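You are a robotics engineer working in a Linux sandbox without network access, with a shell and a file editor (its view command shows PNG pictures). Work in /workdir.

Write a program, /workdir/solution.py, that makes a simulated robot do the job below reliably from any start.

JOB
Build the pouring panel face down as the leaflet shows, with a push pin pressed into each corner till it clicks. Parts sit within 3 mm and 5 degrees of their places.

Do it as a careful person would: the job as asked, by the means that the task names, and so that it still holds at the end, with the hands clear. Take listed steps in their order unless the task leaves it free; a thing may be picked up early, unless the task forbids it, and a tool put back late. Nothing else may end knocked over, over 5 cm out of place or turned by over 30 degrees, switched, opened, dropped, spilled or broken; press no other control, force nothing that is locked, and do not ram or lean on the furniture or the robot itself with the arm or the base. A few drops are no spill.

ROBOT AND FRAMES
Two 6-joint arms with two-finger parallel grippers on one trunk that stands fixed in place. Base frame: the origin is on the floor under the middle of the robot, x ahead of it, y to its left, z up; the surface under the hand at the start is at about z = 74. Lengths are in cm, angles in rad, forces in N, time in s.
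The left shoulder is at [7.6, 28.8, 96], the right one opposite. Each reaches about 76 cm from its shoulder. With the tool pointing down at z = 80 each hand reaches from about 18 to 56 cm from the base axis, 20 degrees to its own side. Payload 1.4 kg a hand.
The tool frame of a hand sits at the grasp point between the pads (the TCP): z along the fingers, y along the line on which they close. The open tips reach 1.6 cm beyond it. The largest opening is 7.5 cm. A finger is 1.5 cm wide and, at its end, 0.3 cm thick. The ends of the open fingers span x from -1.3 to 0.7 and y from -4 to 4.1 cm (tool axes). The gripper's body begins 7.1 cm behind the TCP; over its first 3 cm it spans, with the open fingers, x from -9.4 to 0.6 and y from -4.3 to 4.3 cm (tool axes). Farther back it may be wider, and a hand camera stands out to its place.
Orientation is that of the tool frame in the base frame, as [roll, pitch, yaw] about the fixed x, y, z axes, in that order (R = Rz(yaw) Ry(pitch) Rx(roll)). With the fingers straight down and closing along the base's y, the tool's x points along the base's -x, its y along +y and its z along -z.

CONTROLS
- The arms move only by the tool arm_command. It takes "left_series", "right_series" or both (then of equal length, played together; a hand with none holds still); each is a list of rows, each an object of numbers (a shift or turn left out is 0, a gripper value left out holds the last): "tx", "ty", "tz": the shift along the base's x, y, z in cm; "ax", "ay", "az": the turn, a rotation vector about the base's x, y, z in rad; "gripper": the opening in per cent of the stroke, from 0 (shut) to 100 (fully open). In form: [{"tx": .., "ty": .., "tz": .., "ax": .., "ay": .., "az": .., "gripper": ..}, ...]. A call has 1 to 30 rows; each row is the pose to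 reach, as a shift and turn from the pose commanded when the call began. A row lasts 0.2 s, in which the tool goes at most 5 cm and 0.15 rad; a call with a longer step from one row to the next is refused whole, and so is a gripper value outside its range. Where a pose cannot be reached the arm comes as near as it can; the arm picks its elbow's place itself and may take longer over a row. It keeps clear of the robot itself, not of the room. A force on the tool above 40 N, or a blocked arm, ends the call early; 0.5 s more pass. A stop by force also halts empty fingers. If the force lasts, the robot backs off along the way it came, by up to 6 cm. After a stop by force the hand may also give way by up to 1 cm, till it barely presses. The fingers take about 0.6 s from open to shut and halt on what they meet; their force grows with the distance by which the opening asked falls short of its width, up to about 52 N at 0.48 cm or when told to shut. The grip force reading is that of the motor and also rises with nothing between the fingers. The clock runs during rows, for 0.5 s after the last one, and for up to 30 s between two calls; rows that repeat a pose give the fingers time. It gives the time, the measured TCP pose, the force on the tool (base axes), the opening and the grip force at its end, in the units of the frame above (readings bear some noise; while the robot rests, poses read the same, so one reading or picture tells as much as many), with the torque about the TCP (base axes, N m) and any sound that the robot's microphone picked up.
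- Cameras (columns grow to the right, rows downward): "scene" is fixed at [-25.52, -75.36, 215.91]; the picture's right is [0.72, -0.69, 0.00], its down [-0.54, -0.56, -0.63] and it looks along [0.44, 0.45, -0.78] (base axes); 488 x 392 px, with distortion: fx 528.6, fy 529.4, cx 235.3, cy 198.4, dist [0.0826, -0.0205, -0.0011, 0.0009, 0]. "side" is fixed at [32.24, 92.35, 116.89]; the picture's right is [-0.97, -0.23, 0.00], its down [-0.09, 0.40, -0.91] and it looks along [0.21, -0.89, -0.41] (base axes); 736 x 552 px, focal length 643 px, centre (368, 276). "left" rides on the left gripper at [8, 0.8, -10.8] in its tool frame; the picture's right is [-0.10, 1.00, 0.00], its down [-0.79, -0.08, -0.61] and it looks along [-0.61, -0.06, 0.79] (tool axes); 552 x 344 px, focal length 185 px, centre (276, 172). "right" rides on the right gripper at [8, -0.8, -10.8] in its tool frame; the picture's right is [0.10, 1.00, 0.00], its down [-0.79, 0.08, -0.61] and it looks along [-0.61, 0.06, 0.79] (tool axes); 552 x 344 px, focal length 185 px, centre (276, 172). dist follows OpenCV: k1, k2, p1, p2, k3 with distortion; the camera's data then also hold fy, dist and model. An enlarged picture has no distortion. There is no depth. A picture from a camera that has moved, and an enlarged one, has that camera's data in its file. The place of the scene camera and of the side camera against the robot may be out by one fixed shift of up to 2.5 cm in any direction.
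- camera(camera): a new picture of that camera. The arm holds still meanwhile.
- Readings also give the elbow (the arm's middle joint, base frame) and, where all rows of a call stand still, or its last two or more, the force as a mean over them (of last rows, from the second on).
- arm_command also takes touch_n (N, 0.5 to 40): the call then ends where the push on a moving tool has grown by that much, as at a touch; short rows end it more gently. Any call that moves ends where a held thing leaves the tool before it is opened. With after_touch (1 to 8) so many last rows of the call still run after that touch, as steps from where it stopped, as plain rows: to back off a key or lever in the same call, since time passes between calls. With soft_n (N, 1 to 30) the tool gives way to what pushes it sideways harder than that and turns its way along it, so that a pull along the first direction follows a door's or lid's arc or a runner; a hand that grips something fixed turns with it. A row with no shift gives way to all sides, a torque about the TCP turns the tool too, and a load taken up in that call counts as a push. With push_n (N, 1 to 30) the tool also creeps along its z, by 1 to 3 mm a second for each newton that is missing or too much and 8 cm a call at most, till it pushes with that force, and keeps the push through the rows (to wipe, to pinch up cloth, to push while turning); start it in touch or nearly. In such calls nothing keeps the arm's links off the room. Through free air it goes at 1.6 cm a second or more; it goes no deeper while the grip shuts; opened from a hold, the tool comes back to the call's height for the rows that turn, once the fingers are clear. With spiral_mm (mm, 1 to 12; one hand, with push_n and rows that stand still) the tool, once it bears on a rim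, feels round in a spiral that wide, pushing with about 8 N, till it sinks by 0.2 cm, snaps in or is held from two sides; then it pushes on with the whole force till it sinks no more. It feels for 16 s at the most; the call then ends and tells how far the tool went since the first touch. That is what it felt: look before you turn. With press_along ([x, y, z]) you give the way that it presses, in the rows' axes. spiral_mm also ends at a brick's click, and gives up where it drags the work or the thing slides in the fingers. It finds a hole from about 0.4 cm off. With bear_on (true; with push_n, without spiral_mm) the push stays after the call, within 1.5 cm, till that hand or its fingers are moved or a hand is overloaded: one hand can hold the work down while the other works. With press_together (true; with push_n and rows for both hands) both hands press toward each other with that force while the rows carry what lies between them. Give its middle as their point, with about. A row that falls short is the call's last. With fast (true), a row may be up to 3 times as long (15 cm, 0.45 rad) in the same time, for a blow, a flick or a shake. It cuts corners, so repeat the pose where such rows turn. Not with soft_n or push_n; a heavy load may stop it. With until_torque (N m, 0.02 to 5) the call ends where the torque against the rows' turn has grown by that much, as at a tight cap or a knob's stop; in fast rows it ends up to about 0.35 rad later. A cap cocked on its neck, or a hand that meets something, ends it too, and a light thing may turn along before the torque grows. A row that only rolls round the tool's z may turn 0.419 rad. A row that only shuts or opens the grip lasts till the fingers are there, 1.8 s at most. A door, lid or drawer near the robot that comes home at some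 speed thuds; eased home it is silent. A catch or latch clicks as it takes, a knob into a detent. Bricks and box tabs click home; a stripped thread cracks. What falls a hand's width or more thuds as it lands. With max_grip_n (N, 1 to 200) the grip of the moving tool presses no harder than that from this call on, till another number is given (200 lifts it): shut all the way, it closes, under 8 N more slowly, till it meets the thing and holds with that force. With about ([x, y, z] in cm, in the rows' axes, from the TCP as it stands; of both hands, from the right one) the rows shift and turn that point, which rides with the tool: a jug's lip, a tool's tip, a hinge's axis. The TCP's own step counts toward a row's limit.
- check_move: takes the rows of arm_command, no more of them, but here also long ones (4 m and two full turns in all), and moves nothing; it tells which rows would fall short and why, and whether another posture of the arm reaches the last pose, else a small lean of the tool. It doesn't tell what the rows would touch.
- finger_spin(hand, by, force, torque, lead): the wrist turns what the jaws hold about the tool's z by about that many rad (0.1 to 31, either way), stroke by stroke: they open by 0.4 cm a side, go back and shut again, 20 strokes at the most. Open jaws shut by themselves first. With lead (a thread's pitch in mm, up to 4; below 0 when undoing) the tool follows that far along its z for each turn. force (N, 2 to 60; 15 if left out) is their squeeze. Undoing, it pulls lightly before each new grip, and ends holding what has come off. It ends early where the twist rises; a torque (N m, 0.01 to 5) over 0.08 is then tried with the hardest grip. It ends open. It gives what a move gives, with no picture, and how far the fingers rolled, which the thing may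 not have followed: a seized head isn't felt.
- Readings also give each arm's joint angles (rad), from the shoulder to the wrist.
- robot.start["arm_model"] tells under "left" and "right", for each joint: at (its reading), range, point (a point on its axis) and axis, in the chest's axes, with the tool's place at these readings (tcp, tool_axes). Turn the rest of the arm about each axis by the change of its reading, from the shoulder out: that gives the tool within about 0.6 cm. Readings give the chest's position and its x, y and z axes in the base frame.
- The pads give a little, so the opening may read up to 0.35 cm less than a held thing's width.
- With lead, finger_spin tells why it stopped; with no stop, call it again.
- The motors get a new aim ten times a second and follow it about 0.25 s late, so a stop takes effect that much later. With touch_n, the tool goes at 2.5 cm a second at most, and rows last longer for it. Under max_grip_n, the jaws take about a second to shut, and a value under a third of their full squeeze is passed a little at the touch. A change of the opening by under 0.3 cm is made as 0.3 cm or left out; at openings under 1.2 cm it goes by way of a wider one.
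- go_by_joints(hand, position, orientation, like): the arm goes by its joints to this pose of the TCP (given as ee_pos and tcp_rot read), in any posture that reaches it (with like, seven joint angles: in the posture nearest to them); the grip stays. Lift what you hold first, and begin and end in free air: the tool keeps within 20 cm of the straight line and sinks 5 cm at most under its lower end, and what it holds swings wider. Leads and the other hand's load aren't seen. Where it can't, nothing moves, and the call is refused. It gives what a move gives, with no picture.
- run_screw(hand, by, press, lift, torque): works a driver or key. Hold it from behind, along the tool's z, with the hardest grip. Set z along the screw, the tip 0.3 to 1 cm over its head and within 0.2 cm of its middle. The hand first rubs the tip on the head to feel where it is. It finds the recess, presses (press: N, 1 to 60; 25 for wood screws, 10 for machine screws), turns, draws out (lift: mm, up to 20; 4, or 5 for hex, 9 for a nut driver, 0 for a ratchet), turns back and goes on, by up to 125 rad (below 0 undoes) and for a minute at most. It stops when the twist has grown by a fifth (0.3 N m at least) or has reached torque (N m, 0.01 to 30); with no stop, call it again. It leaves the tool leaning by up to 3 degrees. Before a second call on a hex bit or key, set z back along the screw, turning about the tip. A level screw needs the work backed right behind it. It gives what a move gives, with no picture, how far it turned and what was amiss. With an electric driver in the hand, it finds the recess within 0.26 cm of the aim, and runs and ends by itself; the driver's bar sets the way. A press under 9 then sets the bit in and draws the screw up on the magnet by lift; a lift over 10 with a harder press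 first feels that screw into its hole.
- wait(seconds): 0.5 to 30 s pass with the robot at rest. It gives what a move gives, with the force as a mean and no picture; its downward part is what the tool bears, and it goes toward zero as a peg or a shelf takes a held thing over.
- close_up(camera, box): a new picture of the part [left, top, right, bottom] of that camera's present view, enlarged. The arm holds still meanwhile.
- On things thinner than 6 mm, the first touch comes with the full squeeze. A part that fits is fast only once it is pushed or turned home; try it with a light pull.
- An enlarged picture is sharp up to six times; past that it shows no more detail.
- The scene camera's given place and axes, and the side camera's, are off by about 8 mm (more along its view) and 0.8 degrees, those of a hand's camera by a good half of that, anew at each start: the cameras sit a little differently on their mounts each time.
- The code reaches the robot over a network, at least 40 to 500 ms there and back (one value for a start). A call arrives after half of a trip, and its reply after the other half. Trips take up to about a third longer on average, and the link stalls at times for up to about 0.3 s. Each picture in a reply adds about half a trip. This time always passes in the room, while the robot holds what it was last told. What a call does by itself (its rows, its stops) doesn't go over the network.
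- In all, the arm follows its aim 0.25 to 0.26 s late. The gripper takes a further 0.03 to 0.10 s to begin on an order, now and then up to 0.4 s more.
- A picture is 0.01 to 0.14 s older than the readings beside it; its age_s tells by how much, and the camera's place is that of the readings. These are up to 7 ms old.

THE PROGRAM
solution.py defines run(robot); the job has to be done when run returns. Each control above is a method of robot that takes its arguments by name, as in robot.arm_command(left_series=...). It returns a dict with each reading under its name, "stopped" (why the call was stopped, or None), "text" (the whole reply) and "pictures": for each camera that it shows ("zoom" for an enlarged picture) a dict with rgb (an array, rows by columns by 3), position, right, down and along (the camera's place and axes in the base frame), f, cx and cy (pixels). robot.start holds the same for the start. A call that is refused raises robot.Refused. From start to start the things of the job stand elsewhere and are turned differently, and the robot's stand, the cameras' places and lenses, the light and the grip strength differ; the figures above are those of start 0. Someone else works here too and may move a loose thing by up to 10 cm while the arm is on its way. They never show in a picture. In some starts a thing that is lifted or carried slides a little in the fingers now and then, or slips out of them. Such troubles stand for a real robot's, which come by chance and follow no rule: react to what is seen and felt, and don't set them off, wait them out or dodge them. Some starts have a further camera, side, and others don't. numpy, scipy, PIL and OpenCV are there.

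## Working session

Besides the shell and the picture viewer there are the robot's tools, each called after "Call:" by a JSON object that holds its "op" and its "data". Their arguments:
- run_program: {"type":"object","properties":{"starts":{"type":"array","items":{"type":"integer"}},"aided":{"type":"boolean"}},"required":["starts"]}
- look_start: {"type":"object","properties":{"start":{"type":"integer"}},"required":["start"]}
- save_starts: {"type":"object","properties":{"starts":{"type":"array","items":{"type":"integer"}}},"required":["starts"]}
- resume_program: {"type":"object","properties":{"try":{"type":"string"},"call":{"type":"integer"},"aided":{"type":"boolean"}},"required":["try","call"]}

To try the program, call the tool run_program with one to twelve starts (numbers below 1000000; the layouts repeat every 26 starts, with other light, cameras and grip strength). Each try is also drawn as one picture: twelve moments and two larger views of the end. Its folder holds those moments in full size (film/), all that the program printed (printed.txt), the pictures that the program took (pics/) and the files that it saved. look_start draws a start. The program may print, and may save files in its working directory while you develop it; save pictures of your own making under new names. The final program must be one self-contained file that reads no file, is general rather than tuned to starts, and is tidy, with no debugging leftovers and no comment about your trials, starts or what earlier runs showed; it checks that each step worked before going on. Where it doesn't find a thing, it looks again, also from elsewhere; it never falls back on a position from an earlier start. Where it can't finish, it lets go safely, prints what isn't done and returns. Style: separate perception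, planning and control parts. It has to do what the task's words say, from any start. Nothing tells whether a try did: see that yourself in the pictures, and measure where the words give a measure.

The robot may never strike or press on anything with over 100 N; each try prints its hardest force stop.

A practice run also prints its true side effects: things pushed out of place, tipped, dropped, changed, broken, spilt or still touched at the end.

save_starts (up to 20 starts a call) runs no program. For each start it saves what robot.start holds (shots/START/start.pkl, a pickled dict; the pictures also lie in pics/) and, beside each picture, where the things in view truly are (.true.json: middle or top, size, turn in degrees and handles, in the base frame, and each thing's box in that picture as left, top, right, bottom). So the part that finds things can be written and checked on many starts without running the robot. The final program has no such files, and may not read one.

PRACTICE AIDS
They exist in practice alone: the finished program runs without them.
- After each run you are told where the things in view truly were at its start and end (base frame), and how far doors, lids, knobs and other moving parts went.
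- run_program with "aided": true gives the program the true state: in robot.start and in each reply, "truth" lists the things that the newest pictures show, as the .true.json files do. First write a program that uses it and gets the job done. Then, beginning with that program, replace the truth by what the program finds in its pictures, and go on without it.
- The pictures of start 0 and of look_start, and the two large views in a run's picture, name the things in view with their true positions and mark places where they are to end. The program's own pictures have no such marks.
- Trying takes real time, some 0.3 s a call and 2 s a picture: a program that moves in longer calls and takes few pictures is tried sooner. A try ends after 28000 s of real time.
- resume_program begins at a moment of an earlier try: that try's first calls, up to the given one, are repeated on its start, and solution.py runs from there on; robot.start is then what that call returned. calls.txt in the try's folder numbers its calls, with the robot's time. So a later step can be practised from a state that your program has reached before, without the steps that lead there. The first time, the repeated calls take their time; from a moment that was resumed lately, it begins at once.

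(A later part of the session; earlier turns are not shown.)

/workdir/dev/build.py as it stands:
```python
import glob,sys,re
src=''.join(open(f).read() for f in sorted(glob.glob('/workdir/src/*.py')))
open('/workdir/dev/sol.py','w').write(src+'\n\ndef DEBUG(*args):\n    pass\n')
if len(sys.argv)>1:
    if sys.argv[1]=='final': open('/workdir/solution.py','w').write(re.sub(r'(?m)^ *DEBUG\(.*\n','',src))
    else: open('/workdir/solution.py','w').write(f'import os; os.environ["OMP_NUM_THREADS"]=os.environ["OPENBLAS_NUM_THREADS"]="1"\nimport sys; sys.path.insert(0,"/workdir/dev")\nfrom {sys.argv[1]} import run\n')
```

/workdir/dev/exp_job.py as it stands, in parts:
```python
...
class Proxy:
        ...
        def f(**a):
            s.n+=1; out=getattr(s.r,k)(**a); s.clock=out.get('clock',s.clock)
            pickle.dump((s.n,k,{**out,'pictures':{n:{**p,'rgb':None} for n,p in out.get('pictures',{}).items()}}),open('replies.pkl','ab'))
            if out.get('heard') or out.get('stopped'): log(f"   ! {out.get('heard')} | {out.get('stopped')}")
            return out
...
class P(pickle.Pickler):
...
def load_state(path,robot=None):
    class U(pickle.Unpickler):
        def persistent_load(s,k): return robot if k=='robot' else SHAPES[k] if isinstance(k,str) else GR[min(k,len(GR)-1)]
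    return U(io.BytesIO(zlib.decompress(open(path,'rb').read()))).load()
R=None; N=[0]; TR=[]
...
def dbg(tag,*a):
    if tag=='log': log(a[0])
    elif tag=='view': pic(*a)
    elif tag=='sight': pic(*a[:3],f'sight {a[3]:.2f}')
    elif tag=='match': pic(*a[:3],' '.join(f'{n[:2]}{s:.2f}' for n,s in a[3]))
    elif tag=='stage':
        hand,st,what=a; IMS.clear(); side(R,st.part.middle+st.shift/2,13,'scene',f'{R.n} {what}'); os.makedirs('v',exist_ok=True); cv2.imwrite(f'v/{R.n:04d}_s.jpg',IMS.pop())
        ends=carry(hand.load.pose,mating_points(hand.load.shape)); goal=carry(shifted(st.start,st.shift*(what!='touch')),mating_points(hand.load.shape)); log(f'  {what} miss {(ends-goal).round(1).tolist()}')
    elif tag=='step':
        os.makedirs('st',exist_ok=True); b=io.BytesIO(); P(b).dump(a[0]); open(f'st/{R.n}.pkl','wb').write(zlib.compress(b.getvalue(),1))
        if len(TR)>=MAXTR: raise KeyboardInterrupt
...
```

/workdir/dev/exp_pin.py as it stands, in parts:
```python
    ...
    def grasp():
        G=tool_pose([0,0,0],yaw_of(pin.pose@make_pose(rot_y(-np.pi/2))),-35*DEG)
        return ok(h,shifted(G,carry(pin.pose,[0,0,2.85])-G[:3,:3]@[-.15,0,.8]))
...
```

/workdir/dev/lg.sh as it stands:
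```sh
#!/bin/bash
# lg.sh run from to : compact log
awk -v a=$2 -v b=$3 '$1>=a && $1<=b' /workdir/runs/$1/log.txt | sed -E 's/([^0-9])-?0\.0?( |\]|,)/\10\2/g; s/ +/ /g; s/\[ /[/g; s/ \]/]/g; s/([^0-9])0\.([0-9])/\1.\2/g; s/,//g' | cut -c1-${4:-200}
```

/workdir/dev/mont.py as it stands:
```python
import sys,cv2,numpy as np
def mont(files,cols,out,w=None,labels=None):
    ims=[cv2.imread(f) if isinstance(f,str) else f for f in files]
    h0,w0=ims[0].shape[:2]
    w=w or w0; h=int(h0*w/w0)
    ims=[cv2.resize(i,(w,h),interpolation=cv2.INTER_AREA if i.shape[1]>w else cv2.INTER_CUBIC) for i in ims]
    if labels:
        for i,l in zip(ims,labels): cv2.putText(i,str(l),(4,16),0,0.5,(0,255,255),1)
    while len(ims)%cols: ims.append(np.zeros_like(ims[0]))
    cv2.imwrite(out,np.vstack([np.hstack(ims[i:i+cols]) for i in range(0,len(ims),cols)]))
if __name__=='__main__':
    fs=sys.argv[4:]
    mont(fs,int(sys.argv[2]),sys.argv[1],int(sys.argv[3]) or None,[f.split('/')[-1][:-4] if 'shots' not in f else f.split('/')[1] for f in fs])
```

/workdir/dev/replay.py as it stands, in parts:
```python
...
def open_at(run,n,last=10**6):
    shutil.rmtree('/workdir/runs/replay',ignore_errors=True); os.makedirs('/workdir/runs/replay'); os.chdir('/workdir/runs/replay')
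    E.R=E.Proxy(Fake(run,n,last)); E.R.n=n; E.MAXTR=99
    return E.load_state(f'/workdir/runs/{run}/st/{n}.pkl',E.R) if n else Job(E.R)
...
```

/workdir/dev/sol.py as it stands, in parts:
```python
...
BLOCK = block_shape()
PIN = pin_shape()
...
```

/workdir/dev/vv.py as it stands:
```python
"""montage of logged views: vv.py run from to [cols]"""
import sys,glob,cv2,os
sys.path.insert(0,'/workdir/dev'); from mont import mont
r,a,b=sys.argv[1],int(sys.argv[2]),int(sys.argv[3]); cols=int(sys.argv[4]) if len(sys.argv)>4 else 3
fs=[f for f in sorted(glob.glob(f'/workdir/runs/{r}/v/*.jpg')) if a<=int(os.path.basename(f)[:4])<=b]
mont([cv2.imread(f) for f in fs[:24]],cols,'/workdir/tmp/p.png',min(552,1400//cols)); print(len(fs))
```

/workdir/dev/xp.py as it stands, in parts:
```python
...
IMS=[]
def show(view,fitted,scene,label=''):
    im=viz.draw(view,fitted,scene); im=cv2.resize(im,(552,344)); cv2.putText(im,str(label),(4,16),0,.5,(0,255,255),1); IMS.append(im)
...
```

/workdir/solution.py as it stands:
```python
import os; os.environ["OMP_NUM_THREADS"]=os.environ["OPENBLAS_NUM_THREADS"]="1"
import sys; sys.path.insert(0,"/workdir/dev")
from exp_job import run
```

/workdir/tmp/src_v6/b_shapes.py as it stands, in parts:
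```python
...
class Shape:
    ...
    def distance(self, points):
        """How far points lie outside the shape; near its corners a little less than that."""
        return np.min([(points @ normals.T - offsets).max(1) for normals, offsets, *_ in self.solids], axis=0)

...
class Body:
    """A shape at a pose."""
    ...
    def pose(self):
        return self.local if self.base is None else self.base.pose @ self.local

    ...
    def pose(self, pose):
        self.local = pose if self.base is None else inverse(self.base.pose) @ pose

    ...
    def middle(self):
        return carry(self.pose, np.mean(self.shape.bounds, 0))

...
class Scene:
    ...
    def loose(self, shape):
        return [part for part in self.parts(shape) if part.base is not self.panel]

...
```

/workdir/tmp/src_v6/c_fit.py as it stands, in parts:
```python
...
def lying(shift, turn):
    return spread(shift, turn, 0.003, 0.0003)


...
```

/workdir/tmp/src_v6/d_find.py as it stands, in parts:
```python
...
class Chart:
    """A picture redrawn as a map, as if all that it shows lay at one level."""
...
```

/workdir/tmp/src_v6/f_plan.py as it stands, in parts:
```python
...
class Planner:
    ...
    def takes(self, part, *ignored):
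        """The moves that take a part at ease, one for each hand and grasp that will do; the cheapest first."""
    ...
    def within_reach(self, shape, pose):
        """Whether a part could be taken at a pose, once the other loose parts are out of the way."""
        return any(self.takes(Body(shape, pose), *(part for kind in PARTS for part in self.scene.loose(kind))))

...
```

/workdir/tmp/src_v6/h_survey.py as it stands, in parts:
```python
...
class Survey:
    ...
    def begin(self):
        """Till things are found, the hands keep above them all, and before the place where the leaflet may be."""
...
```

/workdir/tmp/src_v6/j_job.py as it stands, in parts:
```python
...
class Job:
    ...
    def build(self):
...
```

```bash
cd /workdir; cat dev/replay.py; ls runs/041_start69/st | sort -n | tr '\n' ' '; python3 dev/build.py; cat > tmp/t1.py <<'E'
import sys; sys.path.insert(0,'/workdir/dev')
from exp_job import *
sol.DEBUG=lambda *a:None
for n in (275,304,470,522,1087):
    import glob
    fs=sorted(int(f.split('/')[-1][:-4]) for f in glob.glob('/workdir/runs/041_start69/st/*.pkl')); k=max(f for f in fs if f<=n)
    job=load_state(f'/workdir/runs/041_start69/st/{k}.pkl'); sc,P=job.scene,job.planner
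    print(k,[(p.shape.name[0],p.middle.round(1).tolist(),round(float(P.distance(p.middle)),1),P.within_reach(p.shape,p.pose)) for p in sc.lying() if P.distance(p.middle)>55 or p.shape is BLOCK])
pin=sc.loose(PIN)[0]; print(pin.pose.round(2)); print([(m.hand.name,round(m.cost,2),m.grasp.exact) for m in P.takes(pin)]); print([(m.hand.name,round(m.cost,2),m.grasp.exact) for m in P.takes(Body(PIN,pin.pose),pin)])
print([(t.shape.name,t.middle.round(1).tolist()) for t in sc.things])
E
OMP_NUM_THREADS=1 python3 tmp/t1.py; python3 dev/vv.py 041_start69 268 276 3
```

```text
"""replay.py run checkpoint last_call : re-runs the job offline on recorded replies (output in runs/replay)"""
import sys,os,shutil; sys.path.insert(0,'/workdir/dev')
import exp_job as E
from xp import *
def replies(run):
    R={}; f=open(f'/workdir/runs/{run}/replies.pkl','rb')
    while True:
        try: n,k,o=pickle.load(f); R[n]=(k,o)
        except EOFError: return R
@functools.lru_cache(None)
def files(run):
    import glob
    F=sorted((f for f in glob.glob(f'/workdir/runs/{run}/pics/*.png') if not os.path.basename(f).startswith('000')),key=lambda f:int(os.path.basename(f).split('_')[0]))
    L=[n for n,(k,o) in replies(run).items() if o['pictures']]; return dict(zip(L[::-1],F[::-1]))
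def rgb(run,n,name): return cv2.imread(files(run)[n])[...,::-1].copy()
class Fake:
    Refused=Exception
    def __init__(s,run,n,last):
        s.run,s.n,s.last,s.R=run,n,last,replies(run); p=f'/workdir/runs/{run}/start.pkl'; s.start=pickle.load(open(p,'rb')) if os.path.exists(p) else None
    def __getattr__(s,k):
        def f(**a):
            s.n+=1
            if s.n>s.last or s.n not in s.R or s.R[s.n][0]!=k: print('replay ends at',s.n,k); raise KeyboardInterrupt
            o=s.R[s.n][1]; return {**o,'pictures':{n:{**p,'rgb':rgb(s.run,s.n,n)} for n,p in o['pictures'].items()}}
        return f
def open_at(run,n,last=10**6):
    shutil.rmtree('/workdir/runs/replay',ignore_errors=True); os.makedirs('/workdir/runs/replay'); os.chdir('/workdir/runs/replay')
    E.R=E.Proxy(Fake(run,n,last)); E.R.n=n; E.MAXTR=99
    return E.load_state(f'/workdir/runs/{run}/st/{n}.pkl',E.R) if n else Job(E.R)
if __name__=='__main__':
    n=int(sys.argv[2]); job=open_at(sys.argv[1],n,int(sys.argv[3]))
    try:
        if not n: job.survey.begin()
        job.build()
    except KeyboardInterrupt: pass
    print(open('log.txt').read())
80.pkl 96.pkl 149.pkl 198.pkl 237.pkl 272.pkl 304.pkl 314.pkl 317.pkl 340.pkl 372.pkl 401.pkl 416.pkl 452.pkl 470.pkl 496.pkl 512.pkl 522.pkl 539.pkl 549.pkl 565.pkl 628.pkl 645.pkl 674.pkl 696.pkl 726.pkl 748.pkl 795.pkl 810.pkl 841.pkl 860.pkl 882.pkl 912.pkl 929.pkl 957.pkl 1012.pkl 1032.pkl 1052.pkl 1087.pkl 272 [('c', [44.5, 47.5, 74.9], 42.3, True), ('c', [57.1, 36.7, 75.0], 51.5, True), ('c', [55.8, -42.0, 75.0], 51.2, True), ('c', [67.5, -48.0, 75.0], 64.1, True), ('c', [29.2, -16.0, 76.8], 27.2, False), ('p', [66.7, -10.4, 75.2], 63.8, True)]
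304 [('c', [44.5, 47.5, 74.9], 42.3, True), ('c', [57.1, 36.7, 75.0], 51.5, True), ('c', [55.8, -42.0, 75.0], 51.2, True), ('c', [67.5, -48.0, 75.0], 64.1, True), ('p', [66.7, -10.4, 75.2], 63.8, True), ('p', [71.8, -31.2, 75.3], 65.8, False)]
470 [('c', [44.5, 47.5, 74.9], 42.3, True), ('c', [57.1, 36.7, 75.0], 51.5, True), ('c', [55.8, -42.0, 75.0], 51.2, True), ('c', [67.5, -48.0, 75.0], 64.1, True), ('p', [66.7, -10.4, 75.2], 63.8, True), ('p', [71.8, -31.2, 75.3], 65.8, False)]
522 [('c', [44.5, 47.5, 74.9], 42.3, True), ('c', [57.1, 36.7, 75.0], 51.5, True), ('c', [55.8, -42.0, 75.0], 51.2, True), ('c', [38.7, 22.3, 75.0], 33.6, True), ('p', [66.7, -10.4, 75.2], 63.8, True), ('p', [71.8, -31.2, 75.3], 65.8, False)]
1087 [('p', [71.8, -31.2, 75.3], 65.8, False)]
[[ -0.04  -0.86   0.5   71.28]
 [ -0.08   0.51   0.86 -32.04]
 [ -1.    -0.    -0.09  75.35]
 [  0.     0.     0.     1.  ]]
[]
[]
[('panel', [49.3, 1.6, 75.8]), ('mat', [53.3, 1.6, 74.2]), ('leaflet', [90.7, 5.7, 87.2]), ('corner block', [42.0, 11.5, 76.4]), ('corner block', [56.7, 11.5, 76.4]), ('rack', [67.6, -29.5, 74.8]), ('short bar', [49.3, -9.9, 75.9]), ('short bar', [49.3, 13.1, 75.9]), ('corner block', [56.7, -8.3, 76.4]), ('push pin', [58.3, -9.9, 78.3]), ('push pin', [40.4, 13.1, 78.3]), ('long bar', [40.4, 1.6, 75.9]), ('corner block', [42.0, -8.3, 76.4]), ('push pin', [58.3, 13.1, 78.3]), ('push pin', [71.8, -31.2, 75.3]), ('long bar', [58.3, 1.6, 75.9])]
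2
```

View /workdir/tmp/p.png

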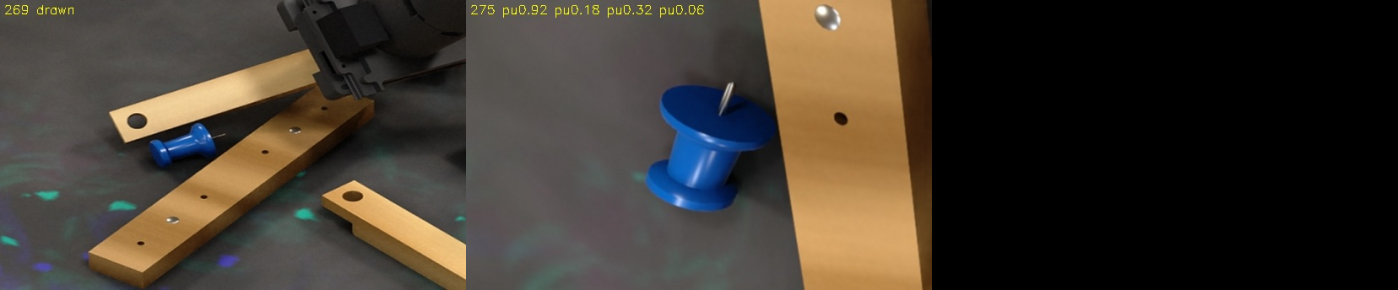

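```bash
cd /workdir; cat > dev/vm.py <<'E'
"""montage of logged views from several runs: vm.py cols run:from:to ..."""
import sys,glob,cv2,os
sys.path.insert(0,'/workdir/dev'); from mont import mont
cols=int(sys.argv[1]); fs=[]
for spec in sys.argv[2:]:
    r,a,b=spec.split(':'); fs+=[f for f in sorted(glob.glob(f'/workdir/runs/{r}/v/*.jpg')) if int(a)<=int(os.path.basename(f)[:4])<=int(b)]
mont([cv2.imread(f) for f in fs[:24]],cols,'/workdir/tmp/p.png',min(552,1400//cols)); print(len(fs))
E
python3 dev/vm.py 4 041_start69:237:243 041_start28:690:699 041_start28:840:848; dev/lg.sh 041_start28 660 727 170;  dev/lg.sh 041_start28 815 850 170
```

```text
9
 662 inspect .88 all .74 off [[.01 .01 0]] tilt [0 -0]
 662 pick push pin left cost .1 from [34. 27. 75.] to [56. -4. 77.] relay False q [.43 1.04 1.29 0 .87 -.43]
 664 confirm .99 moved [-.15 -.01 -.11 .02 0 0]
 666 confirm 1.01 moved [-.04 -.04 -.02 0 0 0]
 677 grip 1.86 of 2.0 miss [.13 -.01 .08] z [-.14 -.54 -.83] y [-.97 .26 0]
 679 load .76/.76/.78 all .76 gap 1.86 slip [.05 .22 .17 -.03 -.04 .07] 
 679 mount push pin left cost .1 from [34. 27. 80.] to [56. -4. 77.] relay False q [.75 1.16 .95 .45 2.38 .9]
 682 load .38/.47 all .75 gap 1.86 slip [-.09 -.02 .13 .01 -.01 -.01] panel [.05 .09 -.01]
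 686 load .35/.40 all .74 gap 1.86 slip [-.03 -.02 .06 .01 .01 -.01] panel [-.07 -.12 .03]
 688 entry [[-.08 -.02 1.4]] joint 1 way [-.25 .24 -1.] aside [0 -0 0]
 693 plunged [[.03 .05 .99]]
 695 down [[.12 .15 .81]]
 696 load .20/.24 all .71 gap 1.86 slip [-.04 -.02 .08 .01 -.01 -.01] panel [.03 .1 -.04]
 696 TROUBLE the push pin is not to be seen in the fingers
 697 lay push pin left cost 2.7 from [56. -3. 83.] to [50. 26. 75.] relay True q [-.29 1.06 1.4 .8 .9 1.56]
 699 load .78/.78 all .78 gap 1.86 slip [-.04 -.03 .05 .01 -.02 -.01] 
 707 pick push pin right cost .1 from [57. -20. 75.] to [56. -3. 77.] relay False q [.58 .77 1.84 -.49 1.94 .21]
 710 confirm .98 moved [-.21 -.1 -.13 -.02 0 .02]
 712 confirm .98 moved [0 .03 -.04 -.01 0 0]
 725 grip 1.86 of 2.0 miss [-.16 .15 -.03] z [.07 .55 -.83] y [.99 -.13 0]
 727 load .81/.81/.73 all .81 gap 1.86 slip [.06 -.09 .04 .01 -.01 -.02] 
 727 mount push pin right cost .1 from [56. -20. 80.] to [56. -3. 77.] relay False q [.57 .77 1.83 -.46 1.93 .23]
 821 grip 1.86 of 2.0 miss [.03 -.08 .08] z [.09 -.55 -.83] y [-.99 -.16 0]
 823 load .80/.80/.80 all .80 gap 1.86 slip [-.03 -.01 .07 0 0 -.01] 
 823 mount push pin left cost .1 from [50. 27. 80.] to [55. 20. 77.] relay False q [.41 .79 1.77 -.13 2.32 .62]
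 826 load .40/.42 all .69 gap 1.86 slip [-.02 .02 .01 0 -.01 -.01] panel [-.15 .04 .07]
 830 load .48/.47 all .77 gap 1.86 slip [-.04 .01 .03 0 -.01 0] panel [.08 -.03 -.03]
 837 entry [[-.05 -.05 1.33]] joint 1 way [-.38 .16 -1.] aside [0 -0 0]
 842 plunged [[-.02 -.01 .95]]
 844 down [[.02 .07 .94]]
 845 load .28/.31 all .68 gap 1.86 slip [-.06 .02 .09 0 -.04 0] panel [.03 .09 0]
 845 TROUBLE the push pin is not to be seen in the fingers
 846 lay push pin left cost 2.8 from [55. 20. 84.] to [50. 26. 75.] relay True q [-.28 1.1 1.31 .9 .93 1.47]
 848 load .82/.82 all .82 gap 1.86 slip [-.04 .02 .08 0 -.03 .01] 
```

View /workdir/tmp/p.png

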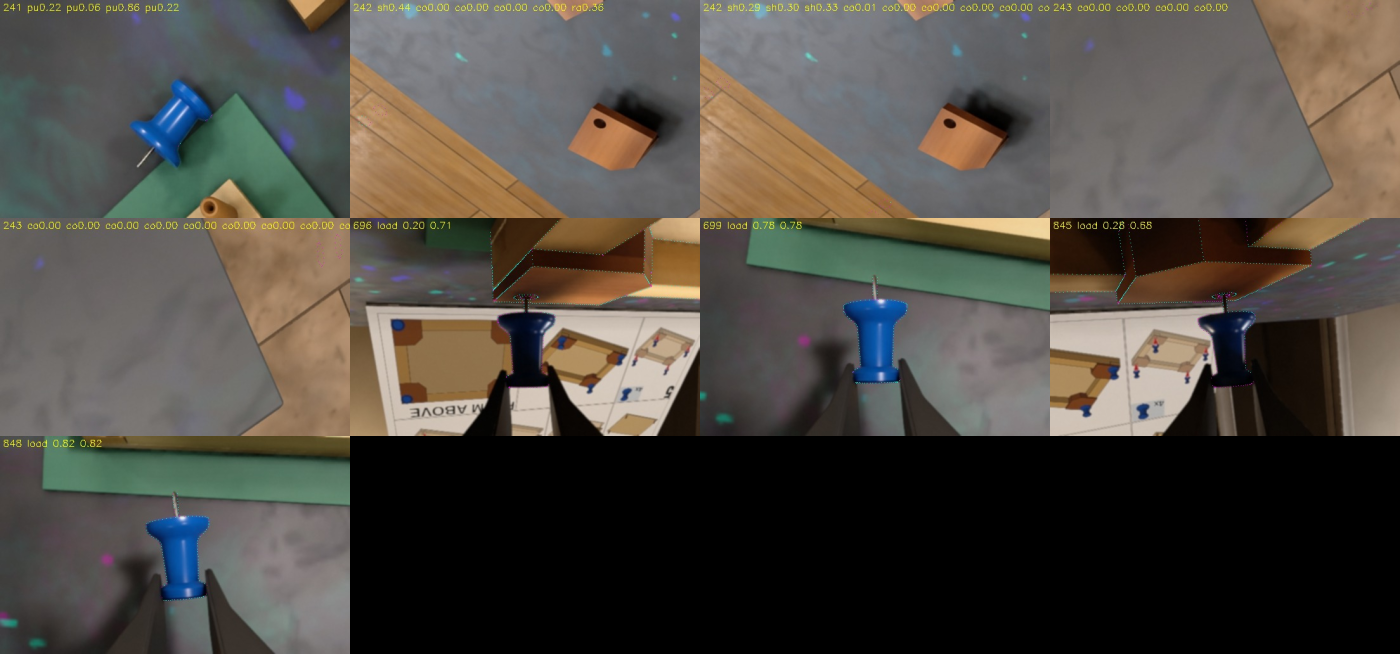

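```bash
cd /workdir; cat > tmp/t1.py <<'E'
import sys; sys.path.insert(0,'/workdir/dev')
import replay, exp_job as E
from xp import *
job=replay.open_at('041_start69',237,243)
def dbg(tag,*a):
    if tag=='match': print(E.R.n,a[1][0].shape.name,a[1][0].middle.round(1),a[1][0].pose[2,:3].round(2),[round(s,2) for n,s in a[3]])
    E.dbg(tag,*a)
sol.DEBUG=dbg
try: job.build()
except KeyboardInterrupt: pass
print([(t.shape.name,t.middle.round(1).tolist()) for t in job.scene.things])
print(job.scene.extent.min(0),job.scene.extent.max(0))
E
OMP_NUM_THREADS=1 python3 tmp/t1.py; grep -h "" runs/041_*/log.txt | grep -c look; for r in 31:140:172 41:125:155 36:155:190 45:240:272 38:745:775; do IFS=: read a b c <<< $r; echo == $a; dev/lg.sh 041_start$a $b $c 150 | grep -v "load\|entry\|plunged\|down\|seen"; done
```

```text
241 push pin [ 66.7 -10.4  75.2] [-0.98 -0.   -0.19] [np.float64(0.22), np.float64(0.06), np.float64(0.86), np.float64(0.22)]
242 short bar [50.5 62.5 75. ] [ 0. -0.  1.] [np.float64(0.44), np.float64(0.0), np.float64(0.0), np.float64(0.0), np.float64(0.0), np.float64(0.36)]
242 short bar [52.9 62.6 75. ] [ 0. -0. -1.] [np.float64(0.29), np.float64(0.3), np.float64(0.33), np.float64(0.01), np.float64(0.0), np.float64(0.0), np.float64(0.0), np.float64(0.0), np.float64(0.0), np.float64(0.0), np.float64(0.02), np.float64(0.01), np.float64(0.01), np.float64(0.0), np.float64(0.0), np.float64(0.0), np.float64(0.0), np.float64(0.0), np.float64(0.0), np.float64(0.04), np.float64(0.04), np.float64(0.04), np.float64(0.0)]
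243 corner block [ 39.7 -58.4  75. ] [-0.  0.  1.] [np.float64(0.0), np.float64(0.0), np.float64(0.0), np.float64(0.0)]
243 corner block [ 37.5 -59.4  75. ] [0.49 0.   0.87] [np.float64(0.0), np.float64(0.0), np.float64(0.0), np.float64(0.0), np.float64(0.0), np.float64(0.0), np.float64(0.0), np.float64(0.0), np.float64(0.0), np.float64(0.0), np.float64(0.0), np.float64(0.0), np.float64(0.0), np.float64(0.0), np.float64(0.0), np.float64(0.0), np.float64(0.0), np.float64(0.0), np.float64(0.0), np.float64(0.0)]
replay ends at 244 arm_command
[('panel', [53.3, 1.6, 75.8]), ('mat', [53.3, 1.6, 74.2]), ('leaflet', [90.7, 5.7, 87.2]), ('corner block', [44.5, 47.5, 74.9]), ('long bar', [48.0, 21.3, 74.9]), ('corner block', [57.1, 36.7, 75.0]), ('rack', [67.6, -29.5, 74.8]), ('short bar', [47.2, -11.3, 91.8]), ('short bar', [52.0, -28.7, 74.9]), ('corner block', [55.8, -42.0, 75.0]), ('push pin', [43.9, -38.4, 75.2]), ('push pin', [37.4, -23.4, 75.1]), ('long bar', [60.7, 29.1, 74.8]), ('corner block', [67.5, -48.0, 75.0]), ('corner block', [29.2, -16.0, 76.8]), ('push pin', [74.2, -32.5, 75.2]), ('push pin', [66.7, -10.4, 75.2])]
[ 35.12 -46.35] [100.85  50.89]
71
== 31
 149 inspect .83 all .76 off [[-.03 -.03 0] [0 -.03 0]] tilt [0 -0]
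 149 pick long bar left cost 2.2 from [57. 44. 75.] to [34. 17. 75.] relay False q [.57 .57 2.1 .6 1.81 -1.04]
 151 confirm .03 moved [.85 .39 .01 0 0 .07]
 151 TROUBLE a long bar is not where it was
 155 look 0 left [37. 34. 95.] 2 2 4 4 1
 155 pick long bar left cost 3.0 from [62. 38. 75.] to [34. 17. 75.] relay False q [.48 .47 2.2 .5 1.67 -1.14]
 157 confirm .78 moved [.12 .03 -.17 0 -.02 0]
 159 confirm .79 moved [0 .09 .02 0 -.01 0]
 169 grip 2.35 of 2.4 miss [-.16 -.1 -.08] z [.14 -.07 -.99] y [-.98 -.16 -.13]
 171 mount long bar left cost 1.9 from [61. 38. 79.] to [34. 17. 75.] relay False q [.48 .47 2.21 .48 1.67 -1.14]
== 41
 132 inspect .84 all .75 off [[-.04 -.02 0] [-.05 -.02 0]] tilt [0 -0]
 132 pick long bar left cost 1.9 from [35. 41. 75.] to [32. 7. 75.] relay False q [.65 .48 2.12 .42 1.45 -.83]
 134 confirm .00 moved [.13 .03 .01 0 0 .01]
 134 TROUBLE a long bar is not where it was
 137 look 0 left [34. 22. 96.] 2 2 4 4 1
 137 pick long bar left cost 2.0 from [34. 32. 75.] to [32. 7. 75.] relay False q [.72 .58 1.99 .56 1.58 -.77]
 139 confirm .88 moved [-.06 .08 .1 0 .01 0]
 141 confirm .93 moved [-.01 -.01 .03 0 0 0]
 152 grip 2.35 of 2.4 miss [0 -.03 -.1] z [-.1 0 -1.] y [.03 1. 0]
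 154 mount long bar left cost 1.9 from [34. 32. 80.] to [32. 7. 75.] relay False q [.72 .58 1.99 .56 1.58 -.77]
== 36
 162 pick long bar left cost 1.9 from [47. 32. 75.] to [37. 12. 75.] relay False q [.43 .6 1.94 .59 1.45 -1.14]
 165 confirm .04 moved [.71 -.38 .04 0 0 .01]
 165 TROUBLE a long bar is not where it was
 168 look 0 left [35. 21. 97.] 2 2 4 4 1
 168 pick long bar left cost 1.9 from [54. 29. 75.] to [37. 12. 75.] relay False q [.43 .6 1.94 .59 1.45 -1.14]
 170 confirm .93 moved [.04 -.02 .08 0 0 0]
 172 confirm .93 moved [-.06 .02 -.02 0 0 0]
 186 grip 2.35 of 2.4 miss [-.04 .03 -.02] z [.08 0 -1.] y [-.05 1. 0]
 188 mount long bar left cost 1.9 from [53. 29. 79.] to [37. 12. 75.] relay False q [.43 .6 1.94 .59 1.45 -1.14]
== 45
 248 pick rake right short bar for [77. -19. 75.] cost -7.1
 251 confirm .12 moved [.24 -.82 -.03 0 0 0]
 251 TROUBLE a short bar is not where it was
 255 look 0 right [33. -15. 100.] 2 2 4 4 1
 255 pick rake right short bar for [77. -19. 75.] cost -4.1
 257 confirm .89 moved [.09 .17 -.04 0 0 0]
 259 confirm .88 moved [.05 0 -.08 0 0 0]
 269 grip 2.31 of 2.4 miss [-.08 -.03 .01] z [.57 -.07 -.82] y [.13 .99 0]
 271 fetch push pin [76.8 -19.4 75.3] by [-4.7 -8.1 0] cost -5.1 bar x [.82 -.48 -.31] z [-.12 -.68 .73]
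== 38
 746 inspect .82 all .78 off [[-.01 -.01 -.03]] tilt [.02 -.01]
 746 pick push pin right cost .1 from [38. -4. 75.] to [56. 5. 77.] relay False q [.72 .93 1.52 -.29 2. .35]
 750 confirm .10 moved [1.27 1.68 -.01 -.12 -.09 -.13]
 750 TROUBLE a push pin is not where it was
 753 look 0 right [32. 12. 93.] 2 2 4 4 1
 753 pick push pin right cost .2 from [32. -19. 75.] to [56. 5. 77.] relay False q [.72 .93 1.52 -.29 2. .35]
 756 confirm .98 moved [.01 .11 -.05 -.02 0 0]
 758 confirm .99 moved [-.04 .04 -.02 0 0 .01]
 772 grip 1.86 of 2.0 miss [.35 .02 .03] z [.03 .55 -.83] y [1. -.05 0]
 774 mount push pin right cost .1 from [32. -19. 80.] to [56. 5. 77.] relay False q [.72 .93 1.49 -.25 2. .33]
```

```bash
cd /workdir; cat > tmp/t1.py <<'E'
import sys; sys.path.insert(0,'/workdir/dev')
import replay, exp_job as E
from xp import *
for a,b in((149,153),(198,202)):
    job=replay.open_at('041_start69',a,b)
    def dbg(tag,*a):
        if tag=='match':
            print(E.R.n,a[1][0].shape.name,a[1][0].middle.round(1),a[1][0].pose[2,:3].round(2),round(max(s for n,s in a[3]),2))
            if a[1][0].middle[0]<32: show(a[0],a[1],a[2],'x'); cv2.imwrite('/workdir/tmp/p.png',IMS.pop())
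    sol.DEBUG=dbg
    try: job.build()
    except KeyboardInterrupt: pass
E
OMP_NUM_THREADS=1 python3 tmp/t1.py; cat dev/xp.py | head -60; cat dev/viz.py
```

```text
152 corner block [ 67.5 -48.   75. ] [0. 0. 1.] 1.17
153 corner block [ 31.4 -15.6  75. ] [ 0. -0.  1.] 0.26
153 corner block [ 29.2 -16.   76.8] [-1. -0.  0.] 0.66
replay ends at 154 arm_command
201 push pin [ 74.2 -32.5  75.2] [-1.    0.01 -0.09] 0.99
202 corner block [ 33.  -13.   74.9] [ 0. -0.  1.] 0.52
202 corner block [ 32.6 -14.5  77.1] [ 0.01 -1.    0.02] 0.5
replay ends at 203 arm_command
"""helpers for experiments"""
import sys; sys.path.insert(0,'/workdir/dev')
from sol import *
import sol,pickle,viz,time
from mont import mont
np.set_printoptions(suppress=True,linewidth=200,precision=2)
IMS=[]
def show(view,fitted,scene,label=''):
    im=viz.draw(view,fitted,scene); im=cv2.resize(im,(552,344)); cv2.putText(im,str(label),(4,16),0,.5,(0,255,255),1); IMS.append(im)
def save(name="m.png",cols=3): IMS and mont(list(IMS),cols,name,1400//cols)
def hands(robot,start):
    A=pickle.load(open('/workdir/tmp/arms.pkl','rb')); H={}
    base=pickle.load(open(f'/workdir/shots/{start}/start.pkl','rb')); now=robot.start; robot.start=base
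    for n in ('left','right'):
        H[n]=h=Hand(robot,n); h.arm.errors=A[start,n].errors; h.note(now); h.aim=h.goal=h.q
    return H
def park(h): h.follow([h.arm.solve(tool_pose([22,-52*h.arm.side,100],-.9*h.arm.side))])
def go(h,M,**k): h.follow([h.arm.motors_for(M)],**k)
def side(robot,pt,w=4,cam='side',label=''):
    p=robot.start['pictures'][cam] if cam in robot.start.get('pictures',{}) else robot.camera(camera=cam)['pictures'][cam]
    v=View(p,Camera(picture_pose(p))); u,d=v.project(np.array(pt,float)); s=max(w*v.focal/d,v.size[0]/24)
    b=np.r_[np.clip(u-[s,s*.623],0,v.size-1),np.clip(u+[s,s*.623],0,v.size-1)]
    z=robot.close_up(camera=cam,box=[int(x) for x in b])['pictures']['zoom']; im=cv2.resize(z['rgb'][...,::-1].copy(),(552,344)); cv2.putText(im,str(label),(4,16),0,.5,(0,255,255),1); IMS.append(im)
def rep(h,tag=''):
    r=h.reply; extra=[l for l in r['text'].split('\n') if not l.startswith(('left_','right_','clock','chest')) and 'allow a turn' not in l]
    print(tag,'pos',h.pose[:3,3],'gap',h.gap,'grip',r[h.name+'_finger_force'],'F',r[h.name+'_force'],'lag',(h.aim-h.q)*1000,extra)
KP=np.array([80,80,75,10,10,10.])
def jac(h): return step_between(h.arm.frames(h.q)[-1],h.arm.frames(h.q+1e-4*np.eye(6))[-1])/1e-4
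def lag_for(h,F,at=None):
    r=(np.zeros(3) if at is None else h.pose[:3,:3]@at)/100; F=np.array(F,float)
    return jac(h)@np.r_[F/100,np.cross(r,F)]/KP
def sync(h,M):
    q=h.arm.motors_for(M); P=h.arm.frames(q)[-1]
    h.note(h.robot.go_by_joints(hand=h.name,position=list(map(float,P[:3,3])),orientation=list(map(float,Rotation.from_matrix(P[:3,:3]).as_euler('xyz'))),like=list(map(float,np.insert(q,2,0))))); h.aim=h.goal=q
def ok(h,M):
    assert np.isfinite(strain(h.arm,M)),h.arm.motors_for(M); return M
def inhand(h,pin,scene,cov,label,draw=True):
    v=h.look(pin.corners(),margin=1.5); f=Fit([v],[pin],scene,{pin:cov},reach=30,guesses=100)
    if draw: show(v,[pin],scene,label)
    g=inverse(h.pose)@pin.pose; print(label,'support',np.array(f.support()),'head in tool',carry(g,[0,0,2.85]),'angle',round(np.degrees(np.arctan2(g[0,2],-g[2,2])),1),'root',pin.pose[:3,3],'axis',pin.pose[:3,2]); return g
import cv2,numpy as np
from mont import mont
def draw(view,fitted,scene,scale=1,S=None):
    import sol as S0
    S=S or S0
    im=np.clip(view.image[...,::-1],0,255).astype(np.uint8).copy()
    if scale!=1: im=cv2.resize(im,None,fx=scale,fy=scale,interpolation=cv2.INTER_CUBIC)
    if not fitted: return im
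    m=S.Matches(view,fitted,scene,3,4)
    ag=(S.soft(m.weights,0.05,.4)*np.exp(-.5*(m.offsets/.9)**2)).max(1,initial=0)
    for u,a in zip(m.pixels,ag):
        p=tuple(((u+.5)*scale-.5).round().astype(int)); cv2.circle(im,p,0 if scale==1 else 1,(255,255,0) if a>.5 else (255,0,255),-1)
    return im
```

View /workdir/tmp/p.png

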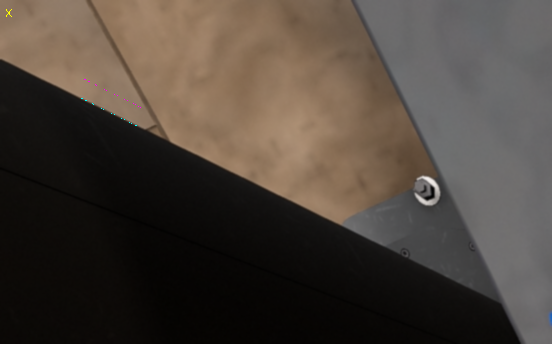

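```bash
cd /workdir; sed -i "s/elif tag=='match': pic(\*a\[:3\],/elif tag=='match': pic(a[0],a[1],list(a[2])+list(a[1]),/" dev/exp_job.py; cat > tmp/t1.py <<'E'
import sys,glob; sys.path.insert(0,'/workdir/dev')
import replay, exp_job as E
from xp import *
orig=Chart.peaks
def peaks(s,*a,**k):
    r=orig(s,*a,**k); print('  peaks',np.round(r[:3],2).tolist(),end=''); return r
Chart.peaks=peaks
for d in sorted(glob.glob('/workdir/runs/04[01]_*')):
    run=d.split('/')[-1]; job=replay.open_at(run,0,4); print(run,end='')
    def dbg(tag,*a):
        if tag=='sight': print(' sight %.2f %d'%a[3:5],end='')
    sol.DEBUG=dbg
    try: job.survey.begin()
    except KeyboardInterrupt: pass
E
OMP_NUM_THREADS=1 python3 tmp/t1.py | sed 's/replay ends.*//'; cp runs/041_start72/pics/$(ls runs/041_start72/pics | grep -v ^000 | grep png | sort -n | head -1) tmp/p.png
```

```text
040_start0  peaks [[0.57, 46.8, 10.0, -0.03]] sight 0.65 196
040_start1  peaks [[0.72, 49.2, 2.2, -0.03], [0.65, 50.4, -1.4, 1.5], [0.56, 91.5, -4.7, -0.03]] sight 0.64 213
040_start12  peaks [[0.84, 47.1, 18.1, -0.03]] sight 0.59 143
040_start13  peaks [[0.72, 47.7, 20.5, 0.03], [0.68, 12.0, 64.0, -1.57]] sight 0.60 144
040_start14  peaks [[0.87, 45.9, 5.2, -0.03]] sight 0.65 105
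040_start17  peaks [[0.7, 51.0, -0.2, -0.03]] sight 0.63 133
040_start19  peaks [[0.79, 52.2, 13.3, 0.03], [0.55, 22.5, -22.7, 0.03], [0.54, 51.9, 18.7, 0.1]] sight 0.58 135
040_start20  peaks [[0.78, 50.1, 5.5, 0.03], [0.58, 46.5, -64.4, -0.1]] sight 0.64 199
040_start22  peaks [[0.57, 51.0, 9.1, 0.03]] sight 0.53 112
040_start4  peaks [[0.79, 41.4, 11.8, 0.03], [0.77, 12.0, -23.3, 0.03]] sight 0.61 133
041_start28  peaks [[0.84, 48.3, 6.4, -0.03]] sight 0.69 121
041_start29  peaks [[0.86, 45.6, 17.2, 0.03], [0.6, 12.0, 60.7, -1.57]] sight 0.62 142
041_start31  peaks [[0.76, 42.3, 16.0, -0.03], [0.73, 12.3, -23.0, 0.03], [0.67, 12.0, 63.7, -1.57]] sight 0.59 135
041_start36  peaks [[0.8, 47.4, 13.0, -0.03], [0.61, 48.3, 42.1, -1.57], [0.52, 46.8, 5.5, -0.03]] sight 0.60 126
041_start37  peaks [[0.69, 38.7, 15.1, -0.03]] sight 0.53 121
041_start38  peaks [[0.89, 47.4, 18.4, -0.03]] sight 0.56 172
041_start40  peaks [[0.82, 45.9, 4.9, -0.03], [0.53, 16.5, -22.4, 0.03]] sight 0.58 94
041_start41  peaks [[0.64, 43.8, 10.0, -0.03], [0.64, 43.5, 7.0, -1.57], [0.63, 44.7, 14.2, -1.57]] sight 0.57 194
041_start45  peaks [[0.61, 49.8, 11.8, 0.03]] sight 0.57 193
041_start58  peaks [[0.76, 36.0, 15.4, 0.03]] sight 0.66 152
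041_start69  peaks [[0.61, 51.6, 0.4, -0.03]] sight 0.62 124
041_start72  peaks [[0.52, 22.2, -23.0, 0.03]] sight 0.46 88
```

View /workdir/tmp/p.png

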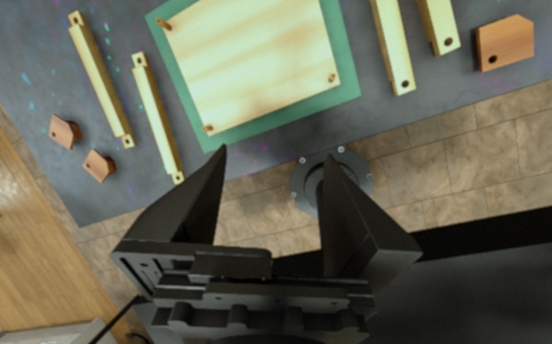

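```bash
cd /workdir; cat src/e_kinematics.py
```

```text
# =============================================================== kinematics

SHOULDER_OUT, UPPER_ARM, FOREARM, FOREARM_OFFSET, WRIST = 2.0, 26.4, 24.5, 6.0, 7.4
WRIST_TO_TCP = np.array([4.4, 0.0, 16.63])
STIFFNESS = np.array([80, 80, 75, 10, 10, 10])     # of the motors, in N m / rad
LINK_MASSES = ((1, (0, 0, 13), 1.2), (2, (-5, 0, 12), 1.0), (3, (0, 0, 5), 0.45), (4, (0, 0, 3), 0.35),
               (5, (0, 0, 8), 0.7))

# What the motors' readings leave out, each with its usual size and its spread.
ZERO, BASE, SAG, PLAY, MOUNT = slice(0, 6), slice(6, 12), slice(12, 16), 16, slice(17, 23)
ERROR_MEAN = np.r_[np.zeros(10), -DEG, 0, np.array([0.05, 0.05, 0.55, 1.1, 0.15]) * DEG, np.zeros(6)]
ERROR_SPREAD = np.r_[np.array([0.5, 0.6, 0.6, 3, 3, 3]) * DEG, 1.2, 0.8, 0.5, np.array([0.3, 0.6, 0.6]) * DEG,
                     np.array([0.03, 0.07, 0.12, 0.35, 0.03]) * DEG, 0.4, 0.4, 0.5, np.full(3, 0.4 * DEG)]


def read_pose(reply, name):
    return make_pose(Rotation.from_euler('xyz', reply[name + '_tcp_rot']).as_matrix(), reply[name + '_ee_pos'])


def tool_pose(at, yaw=0.0, lean=0.0):
    """Fingers down and the camera behind them, facing yaw; lean swings the fingers that way."""
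    return make_pose(rot_z(yaw) @ rot_y(-lean) @ np.diag([-1.0, 1.0, -1.0]), at)


class Arm:
    """One arm: as its motors see it (frames, solve), and as it truly stands (links, tool, motors_for)."""

    def __init__(self, name, start):
        model = start['arm_model'][name]
        self.name = name
        self.side = -1 if name == 'left' else 1
        self.low, self.high = np.delete(model['range'], 2, axis=0).T
        self.root = np.array(start['chest position']) + [*model['point'][0][:2], model['point'][1][2]]
        self.errors = ERROR_MEAN.copy()
        self.nominal_mount = inverse(read_pose(start, name)) @ picture_pose(start['pictures'][name])

    def frames(self, angles):
        q = np.moveaxis(angles, -1, 0)
        steps = (make_pose(rot_z(self.side * q[0]), self.root),
                 make_pose(rot_y(q[1]), (SHOULDER_OUT, 0, 0)),
                 make_pose(rot_y(q[2]), (0, 0, UPPER_ARM)),
                 make_pose(rot_y(q[3]), (-FOREARM_OFFSET, 0, FOREARM)),
                 make_pose(rot_x(self.side * (q[4] - np.pi / 2)), (0, 0, WRIST)),
                 make_pose(rot_z(self.side * q[5])),
                 make_pose(at=WRIST_TO_TCP))
        return list(itertools.accumulate(steps, np.matmul))

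    def solve(self, pose, least_bend=0.26):
        """The joint angles for a tool pose, elbow up; where it is too far off, the elbow still keeps that bend."""
        wrist = pose[..., :3, 3] - pose[..., :3, :3] @ WRIST_TO_TCP - self.root
        heading = np.arctan2(wrist[..., 1], wrist[..., 0])
        local = rot_z(-heading) @ pose[..., :3, :3]
        pitch = np.arctan2(local[..., 0, 2], local[..., 2, 2]) % (2 * np.pi)
        swing = -np.arcsin(np.clip(local[..., 1, 2], -1, 1))
        roll = yaw_of(rot_x(-swing) @ rot_y(-pitch) @ local)
        out = norm(wrist[..., :2]) - SHOULDER_OUT - WRIST * np.sin(pitch)
        up = wrist[..., 2] - WRIST * np.cos(pitch)
        forearm = np.hypot(FOREARM, FOREARM_OFFSET)
        cosine = (out ** 2 + up ** 2 - UPPER_ARM ** 2 - forearm ** 2) / (2 * UPPER_ARM * forearm)
        cosine = np.clip(cosine, -1, np.cos(least_bend))
        bend = np.arccos(cosine)
        shoulder = np.arctan2(out, up) - np.arctan2(forearm * np.sin(bend), UPPER_ARM + forearm * cosine)
        elbow = bend + np.arctan2(FOREARM_OFFSET, FOREARM)
        return np.stack([self.side * heading, shoulder, elbow, pitch - shoulder - elbow,
                         np.pi / 2 + self.side * swing, self.side * roll], -1)

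    def bounded(self, q):
        """The nearest joint angles that keep off the stops."""
        return np.clip(q, self.low + 0.03, self.high - 0.03)

    def slack(self, q, errors):
        """How far the links stand from the motors' angles."""
        frames = self.frames(q)
        slack = errors[ZERO] + np.zeros_like(q)
        for joint, give in zip((1, 2, 3, 4), errors[SAG]):
            axis = frames[4][..., :3, 0] * self.side if joint == 4 else frames[0][..., :3, 1]
            lever = sum(mass * (carry(frames[link], at) - frames[joint][..., :3, 3])
                        for link, at, mass in LINK_MASSES if link >= joint)
            slack[..., joint] += give * 0.098 * (lever[..., 0] * axis[..., 1] - lever[..., 1] * axis[..., 0])
        return slack

    def base_error(self, errors):
        return nudged(make_pose(at=self.root), errors[BASE]) @ make_pose(at=-self.root)

    def links(self, q, play=0.0, errors=None):
        """The true frames; play, from -1 to 1, tells on which side the first joint's gear bears."""
        errors = self.errors if errors is None else errors
        angles = q + self.slack(q, errors)
        angles[..., 0] -= play * errors[PLAY]
        base = self.base_error(errors)
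        return [base @ frame for frame in self.frames(angles)]

    def tool(self, q, play=0.0):
        return self.links(q, play)[-1]

    def mount(self, errors=None):
        """The camera's pose in the tool frame."""
        return nudged(self.nominal_mount, (self.errors if errors is None else errors)[MOUNT])

    def motors_for(self, pose, rough=False):
        angles = self.solve(inverse(self.base_error(self.errors)) @ pose)
        q = angles - self.errors[ZERO]
        return q if rough else angles - self.slack(q, self.errors)

    def slope(self, q, point):
        """How a point of the tool moves with each joint."""
        return (carry(self.frames(q + 1e-4 * np.eye(6))[-1], point) - carry(self.frames(q)[-1], point)) / 1e-4

    def lag_for(self, q, force, point):
        """How far the motors must aim beyond q for a point of the tool to push with that force."""
        return self.slope(q, point) @ force / 100 * (1 / STIFFNESS + np.r_[0, self.errors[SAG], 0])

    def steepest(self, pose, points):
        """The turn of one joint alone that takes the points 1 cm lower most steeply, and the way that they go."""
        slopes = np.array([self.slope(self.motors_for(pose), point) for point in points])
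        mean = slopes.mean(0)
        joint = np.argmax(np.abs(mean[:, 2]) / (norm(mean) + norm(np.ptp(slopes, axis=0)) + 3))
        return -np.eye(6)[joint] / mean[joint, 2], -mean[joint] / mean[joint, 2]


class Calibration:
    """Learns an arm's errors from how its camera saw the panel; with anchored, the panel's place is known."""

    SIGHTING_DOUBT = spread(0.06, 0.002)

    def __init__(self, arm, panel, anchored):
        self.arm, self.panel = arm, panel
        self.mean = np.r_[ERROR_MEAN, panel.pose[:2, 3], yaw_of(panel.pose)]
        self.spread = np.r_[ERROR_SPREAD, np.array([6, 6, 0.2]) * (1e-4 if anchored else 1)]
        self.state = np.zeros(len(self.mean))
        self.covariance = np.eye(len(self.mean))
        self.sightings = []

    def unpack(self, state):
        *errors, x, y, yaw = self.mean + self.spread * state
        return np.array(errors), flat_pose(x, y, PANEL_Z, yaw)

    def predict(self, state, q, play):
        errors, panel = self.unpack(state)
        return inverse(panel) @ self.arm.links(q, play, errors)[-1] @ self.arm.mount(errors)

    def doubt(self, q):
        """The covariance of the camera's pose against the panel at these joint angles."""
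        trials = np.array([self.predict(self.state + step, q, 0.0) for step in 1e-3 * np.eye(len(self.state))])
        slope = step_between(self.panel.pose @ self.predict(self.state, q, 0.0), self.panel.pose @ trials) / 1e-3
        return np.einsum('a...i,ab,b...j->...ij', slope, self.covariance, slope, optimize=True)

    def add(self, q, play, camera, doubt):
        weight = np.linalg.cholesky(np.linalg.inv(doubt + self.SIGHTING_DOUBT))
        self.sightings.append((q, play, inverse(self.panel.pose) @ camera, weight))
        qs, plays, seen, weights = map(np.array, zip(*self.sightings))

        def misses(state):
            steps = step_between(self.panel.pose @ self.predict(state, qs, plays), self.panel.pose @ seen)
            scaled = (steps[:, None] @ weights)[:, 0]
            return np.r_[(scaled / (1 + (scaled ** 2).sum(1, keepdims=True) / 100) ** 0.25).ravel(), state]

        best = least_squares(misses, self.state, method='lm', xtol=1e-3, ftol=1e-3)
        self.state, self.covariance = best.x, np.linalg.inv(best.jac.T @ best.jac)
        self.arm.errors, self.panel.pose = self.unpack(self.state)
```

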